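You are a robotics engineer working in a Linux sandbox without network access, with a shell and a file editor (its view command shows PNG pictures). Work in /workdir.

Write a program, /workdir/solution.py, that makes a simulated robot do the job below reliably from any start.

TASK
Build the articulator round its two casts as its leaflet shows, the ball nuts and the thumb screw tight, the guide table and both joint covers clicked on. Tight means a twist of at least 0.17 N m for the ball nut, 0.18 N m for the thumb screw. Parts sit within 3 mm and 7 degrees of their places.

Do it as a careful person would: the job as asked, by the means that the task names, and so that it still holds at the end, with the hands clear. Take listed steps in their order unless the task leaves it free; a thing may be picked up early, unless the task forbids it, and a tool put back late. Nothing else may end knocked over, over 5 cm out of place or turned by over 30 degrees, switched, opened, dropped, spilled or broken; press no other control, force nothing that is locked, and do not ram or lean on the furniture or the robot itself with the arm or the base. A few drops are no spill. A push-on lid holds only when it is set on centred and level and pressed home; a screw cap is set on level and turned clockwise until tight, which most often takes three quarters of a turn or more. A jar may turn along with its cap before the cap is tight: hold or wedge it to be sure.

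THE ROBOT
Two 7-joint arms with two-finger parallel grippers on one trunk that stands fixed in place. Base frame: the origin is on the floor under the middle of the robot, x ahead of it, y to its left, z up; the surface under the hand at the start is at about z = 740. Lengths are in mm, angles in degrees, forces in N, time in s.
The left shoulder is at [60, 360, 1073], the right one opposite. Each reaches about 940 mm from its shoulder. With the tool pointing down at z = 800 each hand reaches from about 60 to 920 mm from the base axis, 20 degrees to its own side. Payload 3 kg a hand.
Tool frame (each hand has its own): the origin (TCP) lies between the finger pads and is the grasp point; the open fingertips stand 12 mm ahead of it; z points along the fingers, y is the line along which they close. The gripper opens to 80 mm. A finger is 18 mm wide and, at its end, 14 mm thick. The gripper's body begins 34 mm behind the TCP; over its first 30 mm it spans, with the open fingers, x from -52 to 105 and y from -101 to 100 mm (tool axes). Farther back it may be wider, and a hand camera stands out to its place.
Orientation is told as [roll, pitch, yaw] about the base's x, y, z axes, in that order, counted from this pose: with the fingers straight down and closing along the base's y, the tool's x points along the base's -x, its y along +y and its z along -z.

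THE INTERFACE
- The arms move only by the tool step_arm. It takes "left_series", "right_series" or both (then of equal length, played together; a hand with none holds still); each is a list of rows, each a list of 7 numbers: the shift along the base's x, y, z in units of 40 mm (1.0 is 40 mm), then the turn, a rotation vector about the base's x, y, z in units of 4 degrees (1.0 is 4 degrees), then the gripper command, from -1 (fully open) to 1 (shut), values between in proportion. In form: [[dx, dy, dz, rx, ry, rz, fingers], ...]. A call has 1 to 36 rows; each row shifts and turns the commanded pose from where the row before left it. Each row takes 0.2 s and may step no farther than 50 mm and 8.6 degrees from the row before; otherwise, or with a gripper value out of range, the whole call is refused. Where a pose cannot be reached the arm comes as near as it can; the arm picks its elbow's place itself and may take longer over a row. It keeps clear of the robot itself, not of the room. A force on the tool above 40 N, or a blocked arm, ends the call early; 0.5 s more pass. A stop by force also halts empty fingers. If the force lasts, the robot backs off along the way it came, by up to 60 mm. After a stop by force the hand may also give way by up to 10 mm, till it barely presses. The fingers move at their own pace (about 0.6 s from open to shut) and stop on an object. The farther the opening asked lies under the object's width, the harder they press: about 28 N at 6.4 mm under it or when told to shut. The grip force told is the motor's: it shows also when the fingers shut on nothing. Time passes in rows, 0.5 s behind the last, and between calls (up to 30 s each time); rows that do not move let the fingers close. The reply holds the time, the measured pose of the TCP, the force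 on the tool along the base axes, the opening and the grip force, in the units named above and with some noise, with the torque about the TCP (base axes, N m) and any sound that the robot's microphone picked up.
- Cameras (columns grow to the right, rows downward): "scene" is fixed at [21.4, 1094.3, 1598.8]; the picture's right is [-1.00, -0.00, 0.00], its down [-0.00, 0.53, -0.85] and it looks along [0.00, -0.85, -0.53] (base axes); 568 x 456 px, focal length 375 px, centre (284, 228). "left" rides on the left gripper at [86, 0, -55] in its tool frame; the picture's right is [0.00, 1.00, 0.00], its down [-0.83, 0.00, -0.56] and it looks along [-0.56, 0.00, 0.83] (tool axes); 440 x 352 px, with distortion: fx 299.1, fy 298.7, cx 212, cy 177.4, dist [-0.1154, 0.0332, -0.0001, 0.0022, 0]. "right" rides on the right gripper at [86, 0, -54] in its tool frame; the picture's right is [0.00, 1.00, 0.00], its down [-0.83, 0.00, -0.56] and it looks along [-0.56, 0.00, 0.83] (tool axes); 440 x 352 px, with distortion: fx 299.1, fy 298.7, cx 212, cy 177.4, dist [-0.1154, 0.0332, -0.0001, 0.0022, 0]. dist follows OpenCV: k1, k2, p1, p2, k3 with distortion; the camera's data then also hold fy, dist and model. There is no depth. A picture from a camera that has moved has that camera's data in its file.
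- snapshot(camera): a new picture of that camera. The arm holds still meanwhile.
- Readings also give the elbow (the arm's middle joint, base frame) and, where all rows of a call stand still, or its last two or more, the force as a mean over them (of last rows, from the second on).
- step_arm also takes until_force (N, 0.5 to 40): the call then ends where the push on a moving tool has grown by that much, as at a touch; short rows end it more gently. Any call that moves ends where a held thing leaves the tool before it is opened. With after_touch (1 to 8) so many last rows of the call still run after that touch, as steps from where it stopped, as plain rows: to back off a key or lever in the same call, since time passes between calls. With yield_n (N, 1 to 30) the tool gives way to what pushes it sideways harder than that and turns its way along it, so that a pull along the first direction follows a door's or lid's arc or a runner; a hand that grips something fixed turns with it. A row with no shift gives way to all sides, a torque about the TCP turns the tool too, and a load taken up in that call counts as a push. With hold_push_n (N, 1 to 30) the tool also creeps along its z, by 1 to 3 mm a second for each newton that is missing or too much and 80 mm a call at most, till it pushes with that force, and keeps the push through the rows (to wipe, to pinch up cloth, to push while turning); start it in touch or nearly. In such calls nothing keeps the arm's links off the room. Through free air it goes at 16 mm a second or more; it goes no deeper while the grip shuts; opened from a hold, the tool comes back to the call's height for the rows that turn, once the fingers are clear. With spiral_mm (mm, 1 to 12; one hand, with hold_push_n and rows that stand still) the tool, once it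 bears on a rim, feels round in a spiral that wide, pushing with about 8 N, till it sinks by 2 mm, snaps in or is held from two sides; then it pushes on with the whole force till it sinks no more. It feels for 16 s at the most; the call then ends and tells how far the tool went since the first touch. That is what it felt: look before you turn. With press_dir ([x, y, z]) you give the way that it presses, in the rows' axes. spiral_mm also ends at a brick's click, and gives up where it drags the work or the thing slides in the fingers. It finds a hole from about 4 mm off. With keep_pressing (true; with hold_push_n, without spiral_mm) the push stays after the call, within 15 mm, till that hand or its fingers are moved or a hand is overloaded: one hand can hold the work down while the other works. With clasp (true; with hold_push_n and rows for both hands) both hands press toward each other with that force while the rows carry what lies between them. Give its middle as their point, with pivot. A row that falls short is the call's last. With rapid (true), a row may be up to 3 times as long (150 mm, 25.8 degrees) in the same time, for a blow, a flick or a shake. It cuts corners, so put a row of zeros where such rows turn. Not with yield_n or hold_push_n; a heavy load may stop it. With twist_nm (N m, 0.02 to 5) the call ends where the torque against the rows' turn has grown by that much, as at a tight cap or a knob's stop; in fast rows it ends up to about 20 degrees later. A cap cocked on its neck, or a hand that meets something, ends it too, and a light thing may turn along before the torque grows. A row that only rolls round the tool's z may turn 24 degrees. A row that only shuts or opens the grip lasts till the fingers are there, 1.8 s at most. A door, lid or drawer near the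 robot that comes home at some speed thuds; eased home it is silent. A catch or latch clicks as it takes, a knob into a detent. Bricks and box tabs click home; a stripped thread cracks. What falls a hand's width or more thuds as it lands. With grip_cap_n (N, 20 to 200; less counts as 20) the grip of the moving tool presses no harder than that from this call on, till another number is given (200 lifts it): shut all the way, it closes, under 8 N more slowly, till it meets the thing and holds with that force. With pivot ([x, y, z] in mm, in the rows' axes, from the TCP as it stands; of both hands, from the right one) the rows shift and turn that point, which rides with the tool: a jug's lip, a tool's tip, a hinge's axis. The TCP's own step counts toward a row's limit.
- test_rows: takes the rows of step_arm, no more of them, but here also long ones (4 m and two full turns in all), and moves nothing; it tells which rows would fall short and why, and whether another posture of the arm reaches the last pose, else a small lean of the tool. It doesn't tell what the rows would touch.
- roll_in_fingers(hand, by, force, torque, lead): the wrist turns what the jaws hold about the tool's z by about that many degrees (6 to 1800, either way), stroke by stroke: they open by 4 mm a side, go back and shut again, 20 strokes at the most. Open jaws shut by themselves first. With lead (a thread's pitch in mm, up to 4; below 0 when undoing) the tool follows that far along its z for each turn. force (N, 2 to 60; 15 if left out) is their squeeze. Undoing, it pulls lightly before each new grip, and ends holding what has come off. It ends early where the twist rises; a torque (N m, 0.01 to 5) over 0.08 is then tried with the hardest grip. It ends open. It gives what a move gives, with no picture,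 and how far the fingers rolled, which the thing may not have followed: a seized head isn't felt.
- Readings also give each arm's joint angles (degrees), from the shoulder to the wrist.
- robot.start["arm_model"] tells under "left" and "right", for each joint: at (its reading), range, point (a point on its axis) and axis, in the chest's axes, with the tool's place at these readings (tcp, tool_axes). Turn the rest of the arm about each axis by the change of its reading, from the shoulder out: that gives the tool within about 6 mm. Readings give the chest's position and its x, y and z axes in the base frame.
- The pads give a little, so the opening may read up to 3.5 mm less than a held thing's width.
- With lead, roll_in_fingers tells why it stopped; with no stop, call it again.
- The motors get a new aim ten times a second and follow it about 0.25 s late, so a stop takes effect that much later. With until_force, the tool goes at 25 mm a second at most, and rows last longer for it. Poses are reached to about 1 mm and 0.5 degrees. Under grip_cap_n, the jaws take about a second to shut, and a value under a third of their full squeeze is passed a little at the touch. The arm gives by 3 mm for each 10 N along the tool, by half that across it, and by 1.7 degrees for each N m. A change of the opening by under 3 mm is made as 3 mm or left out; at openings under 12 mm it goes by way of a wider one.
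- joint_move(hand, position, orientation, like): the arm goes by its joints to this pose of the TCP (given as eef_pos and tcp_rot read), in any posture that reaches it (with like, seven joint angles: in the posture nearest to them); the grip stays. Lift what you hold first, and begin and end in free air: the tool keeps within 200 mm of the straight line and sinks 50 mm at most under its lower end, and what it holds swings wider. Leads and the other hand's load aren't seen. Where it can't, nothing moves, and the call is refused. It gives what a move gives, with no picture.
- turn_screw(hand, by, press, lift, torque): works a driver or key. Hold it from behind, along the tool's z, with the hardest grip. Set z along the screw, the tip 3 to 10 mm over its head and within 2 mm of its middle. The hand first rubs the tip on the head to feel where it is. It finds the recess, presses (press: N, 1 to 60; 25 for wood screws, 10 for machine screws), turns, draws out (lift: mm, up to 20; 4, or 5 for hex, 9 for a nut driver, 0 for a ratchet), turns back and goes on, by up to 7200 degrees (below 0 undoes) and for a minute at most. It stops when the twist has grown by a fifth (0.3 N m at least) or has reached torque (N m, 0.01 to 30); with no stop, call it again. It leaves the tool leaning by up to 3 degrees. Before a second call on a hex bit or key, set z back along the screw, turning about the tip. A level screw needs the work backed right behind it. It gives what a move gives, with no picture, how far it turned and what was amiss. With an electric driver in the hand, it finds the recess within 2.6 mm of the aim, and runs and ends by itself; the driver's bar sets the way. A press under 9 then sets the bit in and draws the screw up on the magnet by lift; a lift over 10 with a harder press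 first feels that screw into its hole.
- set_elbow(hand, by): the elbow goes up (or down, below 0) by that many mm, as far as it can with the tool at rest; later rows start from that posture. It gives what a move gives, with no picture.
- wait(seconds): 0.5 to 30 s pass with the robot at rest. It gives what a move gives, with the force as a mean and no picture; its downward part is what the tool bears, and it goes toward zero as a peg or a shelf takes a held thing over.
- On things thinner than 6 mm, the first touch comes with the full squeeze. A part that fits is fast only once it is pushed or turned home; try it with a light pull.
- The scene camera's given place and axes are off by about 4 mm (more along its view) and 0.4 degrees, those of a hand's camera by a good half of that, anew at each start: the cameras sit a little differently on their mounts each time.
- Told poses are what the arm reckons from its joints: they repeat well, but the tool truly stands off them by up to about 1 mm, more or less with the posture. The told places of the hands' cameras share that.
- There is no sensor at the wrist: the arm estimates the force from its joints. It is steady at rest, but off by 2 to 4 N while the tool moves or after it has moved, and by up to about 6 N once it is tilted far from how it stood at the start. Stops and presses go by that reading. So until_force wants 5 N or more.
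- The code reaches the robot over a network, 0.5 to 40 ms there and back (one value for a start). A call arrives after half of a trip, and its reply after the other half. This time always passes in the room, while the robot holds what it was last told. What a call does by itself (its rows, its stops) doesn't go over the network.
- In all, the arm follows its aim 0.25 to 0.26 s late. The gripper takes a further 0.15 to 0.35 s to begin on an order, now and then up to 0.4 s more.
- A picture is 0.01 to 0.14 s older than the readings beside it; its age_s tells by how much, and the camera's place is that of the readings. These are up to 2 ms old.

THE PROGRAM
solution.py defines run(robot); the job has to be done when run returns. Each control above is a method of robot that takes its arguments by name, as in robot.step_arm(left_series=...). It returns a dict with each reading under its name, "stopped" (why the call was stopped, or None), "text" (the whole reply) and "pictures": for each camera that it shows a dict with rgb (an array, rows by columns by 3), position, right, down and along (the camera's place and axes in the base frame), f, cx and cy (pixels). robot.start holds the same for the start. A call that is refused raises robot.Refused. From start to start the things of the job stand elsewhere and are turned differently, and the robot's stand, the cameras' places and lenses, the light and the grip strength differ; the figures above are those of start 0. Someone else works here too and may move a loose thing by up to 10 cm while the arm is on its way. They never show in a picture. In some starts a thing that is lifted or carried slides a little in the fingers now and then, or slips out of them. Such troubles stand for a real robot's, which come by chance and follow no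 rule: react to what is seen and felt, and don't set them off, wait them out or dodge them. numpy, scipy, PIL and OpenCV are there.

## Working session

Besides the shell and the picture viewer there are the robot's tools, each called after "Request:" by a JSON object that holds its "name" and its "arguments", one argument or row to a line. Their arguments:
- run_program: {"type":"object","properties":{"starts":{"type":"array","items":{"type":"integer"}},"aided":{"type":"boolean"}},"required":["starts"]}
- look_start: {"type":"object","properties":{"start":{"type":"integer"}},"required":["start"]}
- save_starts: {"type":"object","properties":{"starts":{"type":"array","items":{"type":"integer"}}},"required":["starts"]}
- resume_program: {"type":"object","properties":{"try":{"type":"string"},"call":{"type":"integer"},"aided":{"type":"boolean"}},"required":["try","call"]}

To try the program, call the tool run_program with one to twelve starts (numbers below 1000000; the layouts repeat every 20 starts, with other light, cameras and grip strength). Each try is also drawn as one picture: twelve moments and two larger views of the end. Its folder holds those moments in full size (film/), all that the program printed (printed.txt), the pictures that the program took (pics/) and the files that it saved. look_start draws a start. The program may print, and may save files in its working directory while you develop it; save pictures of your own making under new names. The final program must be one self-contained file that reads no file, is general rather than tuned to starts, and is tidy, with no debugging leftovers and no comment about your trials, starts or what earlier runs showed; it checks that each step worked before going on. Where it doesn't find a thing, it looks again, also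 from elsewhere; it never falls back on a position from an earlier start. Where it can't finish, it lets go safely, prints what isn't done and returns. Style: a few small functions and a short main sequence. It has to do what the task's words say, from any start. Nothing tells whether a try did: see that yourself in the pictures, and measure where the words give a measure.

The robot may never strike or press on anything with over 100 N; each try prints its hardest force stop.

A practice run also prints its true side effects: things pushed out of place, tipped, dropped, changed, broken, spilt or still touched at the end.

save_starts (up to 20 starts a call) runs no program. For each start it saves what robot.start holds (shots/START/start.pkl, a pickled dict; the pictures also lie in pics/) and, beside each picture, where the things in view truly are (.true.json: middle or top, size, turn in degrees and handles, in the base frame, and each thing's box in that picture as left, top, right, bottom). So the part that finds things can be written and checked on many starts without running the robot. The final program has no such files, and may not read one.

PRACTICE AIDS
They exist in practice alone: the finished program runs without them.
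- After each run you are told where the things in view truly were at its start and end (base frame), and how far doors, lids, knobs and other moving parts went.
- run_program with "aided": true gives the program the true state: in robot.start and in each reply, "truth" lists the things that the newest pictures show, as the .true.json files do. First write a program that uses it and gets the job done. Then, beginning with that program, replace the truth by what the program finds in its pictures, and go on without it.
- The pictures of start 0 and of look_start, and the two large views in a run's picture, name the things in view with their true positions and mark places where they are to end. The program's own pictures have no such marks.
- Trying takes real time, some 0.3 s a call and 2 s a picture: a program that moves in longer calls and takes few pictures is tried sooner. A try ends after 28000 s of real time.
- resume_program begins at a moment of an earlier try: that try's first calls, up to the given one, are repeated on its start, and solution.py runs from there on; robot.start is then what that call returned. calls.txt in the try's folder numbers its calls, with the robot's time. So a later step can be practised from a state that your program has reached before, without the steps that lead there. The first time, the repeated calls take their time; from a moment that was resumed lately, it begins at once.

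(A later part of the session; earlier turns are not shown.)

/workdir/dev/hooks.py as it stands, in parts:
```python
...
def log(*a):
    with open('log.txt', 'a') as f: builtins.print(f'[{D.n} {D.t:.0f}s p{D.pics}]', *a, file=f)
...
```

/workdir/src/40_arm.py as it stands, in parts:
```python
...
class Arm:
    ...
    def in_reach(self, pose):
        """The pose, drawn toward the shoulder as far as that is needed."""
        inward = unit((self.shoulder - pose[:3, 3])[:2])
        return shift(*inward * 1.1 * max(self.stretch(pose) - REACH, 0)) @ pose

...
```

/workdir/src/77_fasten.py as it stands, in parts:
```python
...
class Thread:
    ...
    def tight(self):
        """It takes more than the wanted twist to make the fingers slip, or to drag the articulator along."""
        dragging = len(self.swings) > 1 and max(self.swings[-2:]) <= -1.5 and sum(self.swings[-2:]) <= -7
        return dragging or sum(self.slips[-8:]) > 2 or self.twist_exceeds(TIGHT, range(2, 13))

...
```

```bash
cd /workdir && echo == 134;  awk '/==== ball nut/{n++} n>=1' runs/035_start134/log.txt | grep -v "unwound\|free_hands\|relocate\| t R\|confirm\|frame [lr]" | awk '/ t [0-9]/{k++; if (k%8!=1 && $0 !~ /TIGHT/) next} {print}' | cut -c1-220 | head -90; grep -h -o "hardest press.*" runs/035*/log.txt | sort | uniq -c
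```

```text
== 134
[38 55s p18] ==== ball nut real 357
[38 55s p18] put_aside
[38 55s p18]   pick right lean -5 at [-0.6 -0.6 15. ] room 10.0 45
[41 94s p19]   recheck1 c0.56 [808.6 -70.3 740. ] yaw -2.8 tilt 0.0 TRUE d[0.4 0.3 0.3] yaw 0 tilt 0
[43 98s p20]   recheck2 c0.46 [808.7 -70.3 740. ] yaw -2.8 tilt 0.0 TRUE d[0.3 0.3 0.3] yaw 0 tilt 0
[45 99s p21]   picked w 23.5 44.2 off [ 0.9 -0.  -0.2] yaw 0.0 tilt 0.0
[47 105s p22]   regard 0.62 was 0.32 d [-0.1 -0.  -0.7] [-0. -0. -0.] ADOPTED w 23.1 TRUE d[ 0.4  1.1 -0. ] yaw 0 tilt 0
[49 109s p22]   down [ 0.  -0.3  0.5] F [-0.1 -0.8  1. ]
[52 112s p22] ==== blue plate real 403
[56 128s p24]   pick right lean 0 at [ 0.   0.  13.5] room 10.2 78
[58 133s p25]   recheck1 c0.69 [ 516.  -153.4  740. ] yaw 1.1 tilt 0.0 TRUE d[1.  0.4 0. ] yaw -0 tilt 0
[60 137s p26]   recheck2 c0.37 [ 516.1 -153.3  740. ] yaw 1.0 tilt 0.0 TRUE d[0.9 0.3 0. ] yaw -0 tilt 0
[62 139s p27]   picked w 56.8 43.9 off [ 0.5  0.  -0.4] yaw 0.0 tilt 0.2
[64 144s p28]   regard 0.64 was 0.62 d [-0.2  0.   0. ] [-0.   0.5  0. ]  w 56.8 TRUE d[ 0.6 -0.  -0.1] yaw -0 tilt 0
[66 148s p28]   down [-0.   0.3  0.1] F [-1.7  0.4 -0.1]
[73 158s p30]   verify c0.72 [-0.2  0.1 -0. ] yaw 0.0 tilt 0.0 TRUE d[ 0.1  0.1 -0. ] yaw -0 tilt 0
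[73 158s p30] ==== guide table real 441
[79 175s p32]   pick left lean 0 at [ 0.   0.  22.5] room 10.0 50
[81 179s p33]   recheck1 c0.78 [744.3 108.7 740. ] yaw 0.3 tilt 0.0 TRUE d[-0.3  0.3 -0.3] yaw 0 tilt 0
[83 183s p34]   recheck2 c0.47 [744.2 108.6 740. ] yaw 0.3 tilt 0.0 TRUE d[-0.2  0.4 -0.3] yaw 0 tilt 0
[85 185s p35]   picked w 27.9 44.2 off [-0.2  0.  -0.6] yaw 0.0 tilt 0.0
[87 189s p36]   regard 0.47 was 0.47 d [-0.  -0.   0.1] [-0.  0. -0.]  w 27.9 TRUE d[-0.8  0.5  0.6] yaw 0 tilt 0
[89 193s p36]   down [ 0.5 -0.3 -0.2] F [0.3 0.  1.3]
[93 197s p36]    # heard: snap
[93 197s p36]   clicked F [-7.1  6.  22.6]
[100 207s p38]   verify c0.58 [ 0.4 -0.5  0. ] yaw -3.0 tilt 0.0 TRUE d[ 0.1 -0.1  0.7] yaw 0 tilt 0
[100 207s p38] ==== lower cast real 480
[100 207s p38]   pick left lean 0 at [ 0.  5. 19.] room 7.0 80
[103 216s p39]   recheck1 c0.43 [536.   51.2 740. ] yaw 96.0 tilt 0.0 TRUE d[ 0.1 -0.3  0.2] yaw -0 tilt 0
[105 220s p40]   recheck2 c0.37 [536.1  51.  740. ] yaw 95.8 tilt 0.0 TRUE d[ 0.1 -0.   0.2] yaw 0 tilt 0
[108 223s p41]   picked w 65.6 44.2 off [-1.4  0.3 -0.1] yaw -0.0 tilt 0.2
[110 230s p42]   regard 0.58 was 0.52 d [ 0.5  0.2 -0.8] [-0.  -0.4 -0. ]  w 65.6 TRUE d[0.2 0.2 0.4] yaw 0 tilt 0
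[112 234s p42]   down [ 0.2 -1.2 -0.2] F [-2.4 -2.   0.5]
[119 244s p44]   verify c0.55 [ 1.  -0.2  0. ] yaw 0.9 tilt 0.0 TRUE d[-0.1 -0.8  0.2] yaw 0 tilt 0
[119 244s p44] ==== wax bite real 511
[125 265s p46]   pick right lean 0 at [24.8 12.  13. ] room 10.0 36
[127 270s p47]   recheck1 c0.76 [ 656.4 -186.3  740. ] yaw -136.5 tilt 0.0 TRUE d[ 0.6 -0.6 -0.3] yaw 0 tilt 0
[129 274s p48]   recheck2 c0.66 [ 656.4 -186.3  740. ] yaw -136.4 tilt 0.0 TRUE d[ 0.6 -0.6 -0.3] yaw 0 tilt 0
[131 276s p49]   picked w 16.3 16.6 off [ 0.3 -0.1 -0.1] yaw -0.8 tilt 0.1
[133 279s p50]   regard 0.74 was 0.74 d [-0.2 -0.1  0.2] [-0. -0. -0.]  w 16.3 TRUE d[0.9 0.1 0.1] yaw 0 tilt 0
[135 283s p50]   down [ 0.3  0.1 -0.3] F [ 0.1 -0.5  6.7]
[142 295s p52]   verify c0.67 [ 0.1 -0.9 -0. ] yaw 0.3 tilt 0.0 TRUE d[-0.5 -0.2 -0.4] yaw 0 tilt 0
[142 295s p52] ==== upper cast real 553
[142 295s p52]   pick right lean 0 at [ 0. -0. 36.] room 10.2 76
[144 301s p53]   recheck1 c0.55 [ 730.  -291.9  739.5] yaw -78.7 tilt 0.0 TRUE d[0.8 0.  0.4] yaw 1 tilt 0
[146 304s p54]   recheck2 c0.30 [ 730.  -291.9  739.5] yaw -78.7 tilt 0.0 TRUE d[0.8 0.  0.4] yaw 1 tilt 0
[148 306s p55]   picked w 55.4 44.2 off [ 0.1 -0.1 -0.8] yaw -0.3 tilt 0.2
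[150 309s p56]   regard 0.54 was 0.46 d [ 0.4 -0.1 -0.6] [ 0.  -0.2 -0. ]  w 55.4 TRUE d[-0.1  0.4  0.3] yaw 1 tilt 0
[152 313s p56]   down [ 0.8  0.6 -0.7] F [-0.1 -1.3  0.7]
[159 323s p58]   verify c0.61 [-0.6 -0.8  0. ] yaw 1.1 tilt 0.0 TRUE d[-0.5  0.7 -0.5] yaw 1 tilt 0
[159 323s p58] ==== red plate real 583
[159 323s p58]   pick right lean 0 at [ 0.   0.  13.5] room 10.2 78
[161 330s p59]   recheck1 c0.58 [ 488.7 -250.8  740. ] yaw 92.4 tilt 0.0 TRUE d[ 0.3 -0.2  0.7] yaw -0 tilt 0
[163 334s p60]   recheck2 c0.38 [ 488.7 -250.8  740. ] yaw 92.3 tilt 0.0 TRUE d[ 0.3 -0.2  0.7] yaw -0 tilt 0
[165 336s p61]   picked w 56.4 43.0 off [-0.1  0.1 -0.6] yaw -0.1 tilt 0.2
[167 339s p62]   regard 0.67 was 0.63 d [ 0.4  0.1 -0.6] [-0.   1.1 -0. ]  w 56.4 TRUE d[ 0.3 -0.2  1. ] yaw 0 tilt 0
[169 343s p62]   down [-0.2  0.4 -0.1] F [ 0.2 -0.1  0.3]
[177 355s p64]   verify c0.69 [-0.1 -0.4 -0. ] yaw 4.0 tilt 0.0 TRUE d[-0.2  0.1  0.3] yaw 4 tilt 0
[177 355s p64] ==== pillar real 623
[177 355s p64]   pick right lean 0 at [ 0.  0. 64.] room 10.0 37
[179 361s p65]   recheck1 c0.35 [ 837.4 -262.6  766. ] yaw -0.7 tilt 0.0 TRUE d[-0.4  0.6  0.2] yaw 0 tilt 0
[181 364s p66]   recheck2 c0.37 [ 837.1 -262.7  766. ] yaw -0.7 tilt 0.0 TRUE d[-0.1  0.7  0.2] yaw 0 tilt 0
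[183 366s p67]   picked w 17.3 43.8 off [ 0.1 -0.   0.2] yaw 0.0 tilt 0.0
[185 369s p68]   regard 0.44 was 0.40 d [ 0.   0.  -0.3] [ 0. -0. -0.]  w 17.3 TRUE d[0.  0.2 0.1] yaw 0 tilt 1
[187 375s p68]   down [ 0.5  0.  -0.3] F [-1.7 -0.4 -0.1]
[194 385s p70]   verify c0.63 [ 0.5 -0.6 -0. ] yaw -7.0 tilt 0.0 TRUE d[0.2 0.3 0.1] yaw 0 tilt 0
[194 385s p70] ==== pillar real 666
[194 385s p70]   pick right lean -5 at [-0.4 -0.4 64. ] room 10.0 37
[196 390s p71]   recheck1 c0.37 [ 836.9 -212.5  766. ] yaw -4.9 tilt 0.0 TRUE d[0.1 0.5 0.2] yaw 0 tilt 0
[198 393s p72]   recheck2 c0.36 [ 837.  -212.5  766. ] yaw -4.9 tilt 0.0 TRUE d[0.  0.5 0.1] yaw 0 tilt 0
[200 395s p73]   picked w 17.0 43.7 off [0.  0.  0.2] yaw 0.0 tilt 0.0
[202 398s p74]   regard 0.50 was 0.49 d [-0.  -0.  -0.2] [ 0. -0. -0.]  w 17.0 TRUE d[0.4 0.3 0.1] yaw 0 tilt 1
[204 404s p74]   down [-0.   0.4 -0.2] F [-1.5 -0.8  7.4]
[211 414s p76]   verify c0.55 [-0.2  0.5 -0. ] yaw -9.6 tilt 0.0 TRUE d[1.1 0.2 0.1] yaw 0 tilt 0
[211 414s p76] ==== crossbar real 707
[216 430s p78]   pick left lean 0 at [30.  -0.  13.5] room 5.4 34
[218 435s p79]   recheck1 c0.67 [770.2 144.8 740. ] yaw 90.1 tilt 0.0 TRUE d[-0.2  0.2  0.1] yaw -0 tilt 0
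[220 438s p80]   recheck2 c0.55 [770.1 144.9 740. ] yaw 90.1 tilt 0.0 TRUE d[-0.1  0.1  0.1] yaw -0 tilt 0
[222 440s p81]   picked w 21.8 45.0 off [-0.8  0.1  0.5] yaw -0.1 tilt 0.3
[224 442s p82]   regard 0.39 was 0.32 d [ 0.7 -0.   0.6] [ 0.  -0.9 -0. ]  w 21.8 TRUE d[ 0.2 -0.5  0. ] yaw -0 tilt 0
[226 448s p82]   down [-0.   0.1 -0.2] F [-1.8 -2.2  1. ]
[233 458s p84]   verify c0.55 [-0.   0.1  0. ] yaw 0.4 tilt 0.0 TRUE d[0.  0.4 0.1] yaw 0 tilt 0
[233 458s p84] ==== ball nut real 753
[233 458s p84]   pick left lean 0 at [ 0.  0. 15.] room 10.0 45
[235 465s p85]   recheck1 c0.51 [424.4 -75.3 740. ] yaw 30.0 tilt 0.0 TRUE d[-0.4  1.3  0.3] yaw 0 tilt 0
[237 468s p86]   recheck2 c0.42 [424.3 -75.4 740. ] yaw 30.0 tilt 0.0 TRUE d[-0.3  1.4  0.3] yaw 0 tilt 0
[239 470s p87]   picked w 23.8 44.5 off [-0.1  0.   0.2] yaw 0.0 tilt 0.0
[241 474s p88]   regard 0.56 was 0.57 d [ 0.  -0.  -0.1] [-0. -0.  0.]  w 23.8 TRUE d[-0.3  0.7  0.8] yaw 0 tilt 0
[243 478s p88]   down [ 0.3 -0.1 -0.3] F [-0.3 -2.9  0.8]
[246 498s p88]    # the right forearm leant on something, up to 22 N
    462 hardest press of base, trunk or arm so far: 43 N
      1 hardest press of base, trunk or arm so far: 43 N stopped in row 16 (left hand): the held thing left the tool
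      1 hardest press of base, trunk or arm so far: 43 N stopped in row 4 (right hand): the arm was blocked (forearm on something outside)
      1 hardest press of base, trunk or arm so far: 43 N stopped in row 7 (left hand): the held thing left the tool
```

```bash
cd /workdir && cat > dev/lg.sh <<'EOF'
#!/bin/bash
# lg.sh RUN FROM TO [extra-exclude]  : compact log between two call numbers
awk -v a=$2 -v b=$3 '{n=substr($1,2)+0} n>=a && n<=b' /workdir/runs/$1/log.txt | grep -v "unwound\|free_hands\|relocate\| t R\|confirm\|# hardest press[^;]* N$\|${4:-zzzz}" | sed 's/^\[\([0-9]*\) [0-9]*s \(p[0-9]*\)\] */\1 \2 /; s/  */ /g; s/\[ /[/g; s/ \]/]/g; s/; the commanded.*//; s/, approached as far as the arm can//' | cut -c1-170
EOF
chmod +x dev/lg.sh; bash dev/lg.sh 035_start134 243 999 " t [0-9].*[0-9] $\|frame [lr]\|recheck1" | head -60
```

```text
243 p88 down [0.3 -0.1 -0.3] F [-0.3 -2.9 0.8]
246 p88 # the right forearm leant on something, up to 22 N
247 p88 # the right forearm leant on something, up to 44 N hardest press of base, trunk or arm so far: 43 N stopped in row 4 (right hand): the arm was blocked (forearm on
250 p88 !! Ball nut: stopped in row 4 (right hand): the arm was blocked (forearm on something outside)
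267 p94 find ball nut 0.45 [736.1 23.4 840.1] yaw -9.9 tilt 0.0
271 p96 pick right lean 0 at [0. 0. 15.] room 10.0 45
275 p98 recheck2 c0.49 [735.8 22.3 840.1] yaw -9.9 tilt 0.0 TRUE d[0.2 0.7 -0.8] yaw 0 tilt 0
277 p99 picked w 23.5 44.2 off [-0.2 -0. -0.] yaw 0.0 tilt 0.0
282 p99 steady left [603.5 -32.1 782.] yaw -30.0 tilt 40.0 d[-2.1 -1.5 0.] F[-1.2 -0.1 12.] q[-87.8 -67.7 126.2 105.7 127. 24. -74.9]
708 p284 t 2158 0.46B sw -0.6 z0.7 F7 est -90.9 -91.0 TIGHT
708 p284 helper F [-1.2, -0.4, 11.9]
716 p286 verify c0.26 [0.2 -0.1 -0.] yaw -8.8 tilt 0.0 TRUE d[-1. 0.8 0.3] yaw 0 tilt 0
716 p286 ==== ball nut real 2637
716 p286 put_aside
716 p286 pick left lean -5 at [-0.8 0.2 15.] room 10.0 45
722 p288 recheck2 c0.39 [845. 201.5 740.] yaw -5.5 tilt 0.0 TRUE d[-1. 0.5 0.3] yaw 0 tilt 0
724 p289 picked w 23.5 43.7 off [0.3 -0. 0.6] yaw 0.0 tilt 0.0
726 p290 regard 0.48 was 0.43 d [-0. -0. -0.2] [-0. -0. 0.] w 23.5 TRUE d[-0.3 0.6 0.6] yaw 0 tilt 0
728 p290 down [-0. -1.3 -0.4] F [-1.4 1.6 1.4]
731 p290 !! Ball nut: no hand can get at it.
748 p296 find ball nut 0.50 [575.2 299.9 740.] yaw 0.3 tilt 0.0
752 p298 put_aside
752 p298 pick left lean 0 at [-0. -0. 15.] room 10.0 45
756 p300 recheck2 c0.30 [574.8 299.7 740.] yaw 0.3 tilt 0.0 TRUE d[0.2 0.3 0.3] yaw 0 tilt 0
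758 p301 picked w 23.5 44.1 off [0.5 -0. 0.2] yaw 0.0 tilt 0.0
759 p301 # hardest press of base, trunk or arm so far: 43 N stopped in row 7 (left hand): the held thing left the tool
759 p301 !! Ball nut: stopped in row 7 (left hand): the held thing left the tool
775 p307 find ball nut 0.35 [474.6 379.9 753.5] yaw -31.6 tilt 115.1
784 p311 pick left lean 160 at [0. 3.1 -2.5] room 10.0 45
789 p313 recheck2 c0.22 [474.3 380.1 753.5] yaw -34.9 tilt 115.1 TRUE d[4. 7.1 3.5] yaw 0 tilt 90
791 p314 picked w 22.4 44.1 off [-0.2 0. -0.8] yaw 0.0 tilt 0.0
791 p314 hand_over
794 p315 regard 0.25 was 0.25 d [0. 0. 0.1] [0. -0. -0.] w 22.4 TRUE d[0.6 7.8 -2.6] yaw 0 tilt 127
806 p318 regard 0.24 was 0.19 d [-0. 0. 3.6] [0. 0. 0.] w 24.8 TRUE d[2.6 -1.2 -6.3] yaw 0 tilt 153
808 p318 down [2.1 -0.4 1.1] F [2.9 0.7 0.3]
810 p318 # left hand out of reach: row 20 (row 20: the arm would meet the robot's body hardest press of base, trunk or arm so far: 43 N
811 p318 # left hand out of reach: row 5 (row 5: the arm would meet the robot's body hardest press of base, trunk or arm so far: 43 N
811 p318 !! Ball nut: a place was out of reach.
829 p322 find ball nut 0.55 [733.5 -74.1 849.1] yaw 41.5 tilt 127.0
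838 p326 pick left lean -150 at [-0. 4.5 -1.8] room 10.0 45
843 p328 recheck2 c0.30 [733.8 -74.4 849.1] yaw 48.3 tilt 127.0 TRUE d[-0.4 -0.1 -0.] yaw 0 tilt 124
845 p329 picked w 22.4 44.0 off [-0.2 -0. -0.3] yaw 0.0 tilt 0.0
845 p329 hand_over
848 p330 regard 0.60 was 0.50 d [-0.3 -0. 0.6] [0. 0. 0.] w 22.4 TRUE d[-0.3 0.5 -0.2] yaw 0 tilt 72
860 p332 # left hand out of reach: row 21 (row 21: the arm would meet the robot's body hardest press of base, trunk or arm so far: 43 N
861 p332 # left hand out of reach: row 5 (row 5: the arm would meet the robot's body hardest press of base, trunk or arm so far: 43 N
861 p332 !! Ball nut: a place was out of reach.
866 p332 # heard: thud hardest press of base, trunk or arm so far: 43 N
880 p336 find ball nut 0.18 [747.1 19.5 856.4] yaw 4.8 tilt 0.0
920 p354 find articulator 0.47 [674.9 -32.1 740.] yaw -91.8 tilt 0.0
920 p354 find upper frame 0.53 [653.8 184.5 740.] yaw -91.7 tilt 0.0
920 p354 find pillar rack 0.61 [837.6 -261.9 740.] yaw 90.5 tilt 0.0
920 p354 find incisal pin 0.40 [837.3 -309.8 744.] yaw 2.2 tilt 0.0
920 p354 find thumb screw 0.47 [736.4 216.8 765.8] yaw -135.2 tilt 93.0
920 p354 find ball nut 0.43 [512.5 -40.1 752.4] yaw -45.0 tilt 90.0
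920 p354 find joint cover 0.60 [810.8 147.5 740.] yaw 7.5 tilt 0.0
920 p354 find joint cover 0.46 [532.3 -39.9 740.] yaw 6.6 tilt 0.0
929 p358 pick left lean -105 at [-2.2 9.4 3.7] room 1.8 45
935 p360 recheck2 c0.27 [513.2 -38.8 752.4] yaw -41.3 tilt 90.0 TRUE d[-0.4 -0.4 -0.4] yaw 0 tilt 90
938 p361 picked w 22.4 43.7 off [0.5 0. -4.1] yaw 0.0 tilt 0.0
```

```bash
cd /workdir
grep -n "====" runs/035_start139/log.txt | tail -3; bash dev/lg.sh 035_start139 125 175 "frame [lr]"; echo; grep "==== \(wax\|pillar\|ball\)" runs/035_start131/log.txt; bash dev/lg.sh 035_start131 95 275 "frame [lr]"
```

```text
38:[102 197s p38] ==== wax bite real 503
48:[119 231s p44] ==== upper cast real 539
58:[143 275s p50] ==== red plate real 594
125 p47 picked w 55.3 31.9 off [0.4 -0.4 -0.2] yaw -2.2 tilt 0.3
127 p48 regard 0.24 was 0.13 d [-0.3 -0.1 2.3] [-0. -8.4 0.] ADOPTED w 55.3 TRUE d[-2.1 1.2 0.1] yaw 20 tilt 1
136 p48 down [0.8 1.6 1.6] F [-0.6 0.9 -3.2]
143 p50 verify c0.29 [-0.2 0.7 0.] yaw -2.6 tilt 0.0 TRUE d[-0.7 0.5 2.5] yaw 20 tilt 0
143 p50 ==== red plate real 594
143 p50 pick right lean 0 at [-0. 0. 13.5] room 10.2 78
145 p51 recheck1 c0.57 [746.8 -376.5 740.] yaw 142.9 tilt 0.0 TRUE d[-0.8 -0.5 0.7] yaw 0 tilt 0
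147 p52 recheck2 c0.27 [746.7 -376.3 740.] yaw 143.1 tilt 0.0 TRUE d[-0.7 -0.7 0.7] yaw -0 tilt 0
149 p53 picked w 56.7 32.9 off [-0.1 0. -0.3] yaw 0.5 tilt 0.2
151 p54 regard 0.68 was 0.65 d [0.5 -0. -0.6] [-0. 0.8 0.] w 56.7 TRUE d[-0.2 -1.6 -0.3] yaw -0 tilt 0
166 p54 !! Red plate: it does not come to rest in its place.
169 p55 regard 0.69 was 0.64 d [0.4 0. -0.6] [0. 1.3 0.] w 56.7 TRUE d[-0.7 -1.7 -0.1] yaw -0 tilt 1
171 p55 down [-0.6 -0.5 0.3] F [-0.9 -1.3 -0.6]

[111 215s p42] ==== wax bite real 510
[287 573s p103] ==== pillar real 862
[304 602s p109] ==== pillar real 902
[369 743s p133] ==== ball nut real 1036
96 p37 recheck1 c0.51 [365.2 -79.5 740.] yaw -88.0 tilt 0.0 TRUE d[-0.3 0.5 0.3] yaw 0 tilt 0
98 p38 recheck2 c0.36 [364.9 -79.3 740.] yaw -87.9 tilt 0.0 TRUE d[-0.1 0.3 0.2] yaw -0 tilt 0
100 p39 picked w 58.2 41.9 off [0.7 -0.4 -0.1] yaw -0.0 tilt 0.2
102 p40 regard 0.62 was 0.62 d [-0. -0. 0.] [-0. -0.4 -0.] w 58.2 TRUE d[-0.3 -0.4 0.4] yaw 1 tilt 0
104 p40 down [0. 0. -0.3] F [-0.9 1.1 -0.3]
111 p42 verify c0.55 [0.8 0. -0.] yaw -0.3 tilt 0.0 TRUE d[0.7 -0.2 0.3] yaw 0 tilt 0
111 p42 ==== wax bite real 510
111 p42 pick right lean 0 at [-18.3 -9.3 13.] room 4.5 36
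113 p43 recheck1 c0.55 [730. -184.2 740.] yaw -88.2 tilt 0.0 TRUE d[-0. 0.2 -0.3] yaw -3 tilt 0
115 p43 !! Wax bite: the hand met something on its way.
126 p47 find wax bite 0.59 [731.5 -185.1 740.] yaw -91.9 tilt 0.0
130 p49 pick right lean 0 at [-18.3 -9.3 13.] room 3.7 36
132 p50 recheck1 c0.69 [731.2 -184.4 740.] yaw -91.4 tilt 0.0 TRUE d[-0.2 0.4 -0.4] yaw 0 tilt 0
134 p51 recheck2 c0.13 [731.2 -184.4 740.] yaw -91.4 tilt 0.0 TRUE d[-0.2 -0.6 -0.4] yaw -1 tilt 0
134 p51 !! Wax bite: the wax bite is not where it lay.
145 p55 find wax bite 0.56 [732.7 -189.4 740.] yaw -91.2 tilt 0.0
149 p57 pick right lean 0 at [-18.3 -9.3 13.] room 3.7 36
151 p58 recheck1 c0.67 [732.3 -188.7 740.] yaw -90.7 tilt 0.0 TRUE d[-0.3 -0.3 -0.3] yaw -0 tilt 0
154 p59 recheck2 c0.13 [732.3 -188.7 740.] yaw -90.7 tilt 0.0 TRUE d[0.7 -1.3 -0.3] yaw -0 tilt 0
154 p59 !! Wax bite: the wax bite is not where it lay.
165 p63 find wax bite 0.55 [734. -194.2 740.] yaw -90.2 tilt 0.0
169 p65 pick right lean 0 at [-18.3 -9.3 13.] room 3.7 36
171 p66 recheck1 c0.68 [733.9 -193.3 740.] yaw -89.8 tilt 0.0 TRUE d[0. 0.3 -0.3] yaw -0 tilt 0
173 p66 !! Wax bite: the hand met something on its way.
184 p70 find wax bite 0.55 [735. -194.5 740.] yaw -89.7 tilt 0.0
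188 p72 pick right lean 0 at [-18.3 -9.3 13.] room 4.9 36
190 p73 recheck1 c0.67 [735.1 -193.9 740.] yaw -89.5 tilt 0.0 TRUE d[-0.2 0.9 -0.3] yaw 1 tilt 0
192 p74 recheck2 c0.56 [735.2 -194.1 740.] yaw -89.9 tilt 0.0 TRUE d[-0.3 0.1 -0.3] yaw -0 tilt 0
194 p75 picked w 15.6 20.5 off [1.3 -0.7 0.5] yaw -3.1 tilt 0.1
196 p76 regard 0.46 was 0.44 d [0.1 0.2 -0.2] [-0. 0.5 -0.] w 15.6 TRUE d[-0.3 -0.4 -0.3] yaw 6 tilt 0
198 p76 down [0.9 0.4 0.9] F [0.8 0.4 0.8]
205 p78 verify c0.50 [-0.2 -0.6 0.] yaw 1.6 tilt 0.0 TRUE d[-0.3 0.4 1.6] yaw 5 tilt 4
205 p78 ==== upper cast real 689
205 p78 pick right lean 0 at [-0. 0. 36.] room 10.2 76
207 p79 recheck1 c0.44 [555.5 -340.3 739.5] yaw 57.4 tilt 0.0 TRUE d[-0.2 0.8 0.4] yaw 24 tilt 0
209 p80 recheck2 c0.30 [555.4 -340.4 739.5] yaw 57.7 tilt 0.0 TRUE d[-0.1 0.8 0.4] yaw 23 tilt 0
211 p81 picked w 55.2 42.3 off [0.3 -0. -0.2] yaw 0.7 tilt 0.0
213 p82 regard 0.39 was 0.30 d [0.7 -0. -1.1] [0. 0.2 -0.] w 55.2 TRUE d[-0.6 -0.2 0.8] yaw 22 tilt 0
228 p82 !! Upper cast: it does not come to rest in its place.
231 p83 regard 0.37 was 0.30 d [0.7 0. -1.] [-0. 0.2 -0.] w 55.2 TRUE d[0.1 -0.1 0.4] yaw 23 tilt 0
233 p83 down [0. -0.2 0.] F [1.5 1.2 -0.9]
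248 p89 find upper cast 0.56 [574.9 -316.2 739.5] yaw 7.0 tilt 0.0
252 p91 pick right lean 0 at [-0. 0. 36.] room 10.2 76
254 p92 recheck1 c0.55 [574.9 -315.5 739.5] yaw 7.2 tilt 0.0 TRUE d[-0. 0.4 0.4] yaw -0 tilt 0
256 p93 recheck2 c0.34 [575. -315.7 739.5] yaw 6.8 tilt 0.0 TRUE d[-0.1 0.5 0.4] yaw 0 tilt 0
258 p94 picked w 55.2 42.2 off [-1.2 0.2 -0.6] yaw -0.3 tilt 0.2
260 p95 regard 0.50 was 0.35 d [0.6 0.1 -1.1] [0. 0.3 -0.] ADOPTED w 55.2 TRUE d[0.1 0.6 -0.3] yaw 1 tilt 0
262 p95 down [0.4 0.1 0.5] F [1.1 1.2 -1.1]
269 p97 verify c0.63 [-0.2 1. -0.] yaw 0.2 tilt 0.0 TRUE d[0.7 0.8 -0.5] yaw 0 tilt 0
269 p97 ==== red plate real 829
269 p97 pick right lean 0 at [0. 0. 13.5] room 10.2 78
271 p98 recheck1 c0.59 [440.3 -277.2 740.] yaw 36.2 tilt 0.0 TRUE d[-0.3 0.2 0.7] yaw -0 tilt 0
273 p99 recheck2 c0.36 [440.4 -277. 740.] yaw 36.1 tilt 0.0 TRUE d[-0.4 -0. 0.7] yaw -0 tilt 0
275 p100 picked w 56.6 42.2 off [0.2 -0.1 0.1] yaw -0.2 tilt 0.2
```

```bash
cd /workdir; ls; wc -l src/*
```

```text
dev
old
pics
runs
shots
solution.py
src
start0
tab.py
v
  255 src/10_geometry.py
  110 src/20_parts.py
   55 src/25_kinds.py
  158 src/30_vision.py
  187 src/35_search.py
  207 src/40_arm.py
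  119 src/50_bench.py
  186 src/60_plan.py
  111 src/70_look.py
   99 src/75_carry.py
  127 src/77_fasten.py
  135 src/80_main.py
 1749 total
Run 033 (aided 100-111): 10 of 12 died at chart (memory?); 106 built; 108 failed at nut (228 N hit after setback!)
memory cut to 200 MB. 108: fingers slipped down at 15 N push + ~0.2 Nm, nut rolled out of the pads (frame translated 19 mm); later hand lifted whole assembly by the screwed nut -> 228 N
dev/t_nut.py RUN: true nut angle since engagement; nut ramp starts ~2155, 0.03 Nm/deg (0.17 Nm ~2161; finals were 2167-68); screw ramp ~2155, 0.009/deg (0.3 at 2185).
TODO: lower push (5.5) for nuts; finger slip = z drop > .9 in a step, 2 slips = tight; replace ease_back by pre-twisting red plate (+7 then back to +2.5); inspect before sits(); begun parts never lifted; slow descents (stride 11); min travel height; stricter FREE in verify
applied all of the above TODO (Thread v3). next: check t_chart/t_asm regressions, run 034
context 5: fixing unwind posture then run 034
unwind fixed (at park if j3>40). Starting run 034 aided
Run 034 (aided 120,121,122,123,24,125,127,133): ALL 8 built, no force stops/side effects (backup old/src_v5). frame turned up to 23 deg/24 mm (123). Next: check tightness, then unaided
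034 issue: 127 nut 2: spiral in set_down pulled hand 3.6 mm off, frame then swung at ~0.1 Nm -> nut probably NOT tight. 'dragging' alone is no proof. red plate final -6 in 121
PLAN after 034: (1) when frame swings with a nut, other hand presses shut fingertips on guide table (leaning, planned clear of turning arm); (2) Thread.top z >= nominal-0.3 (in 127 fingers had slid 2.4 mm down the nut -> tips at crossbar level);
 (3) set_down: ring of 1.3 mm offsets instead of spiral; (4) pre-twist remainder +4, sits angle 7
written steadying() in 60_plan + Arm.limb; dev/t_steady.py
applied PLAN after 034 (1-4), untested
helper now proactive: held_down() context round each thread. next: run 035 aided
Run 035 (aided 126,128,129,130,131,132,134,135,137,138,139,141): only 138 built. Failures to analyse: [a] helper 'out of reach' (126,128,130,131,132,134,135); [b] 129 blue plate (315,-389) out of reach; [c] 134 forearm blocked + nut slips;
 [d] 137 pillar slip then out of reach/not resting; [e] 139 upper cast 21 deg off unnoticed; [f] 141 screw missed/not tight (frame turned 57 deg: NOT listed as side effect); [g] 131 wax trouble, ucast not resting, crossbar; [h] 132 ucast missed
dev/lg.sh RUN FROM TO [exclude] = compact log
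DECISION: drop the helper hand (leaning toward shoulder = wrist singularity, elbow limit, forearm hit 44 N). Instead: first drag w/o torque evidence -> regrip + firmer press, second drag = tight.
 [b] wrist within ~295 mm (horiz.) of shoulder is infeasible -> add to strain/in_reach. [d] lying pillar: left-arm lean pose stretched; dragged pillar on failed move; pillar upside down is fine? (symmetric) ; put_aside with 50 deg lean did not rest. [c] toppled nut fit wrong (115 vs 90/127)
```

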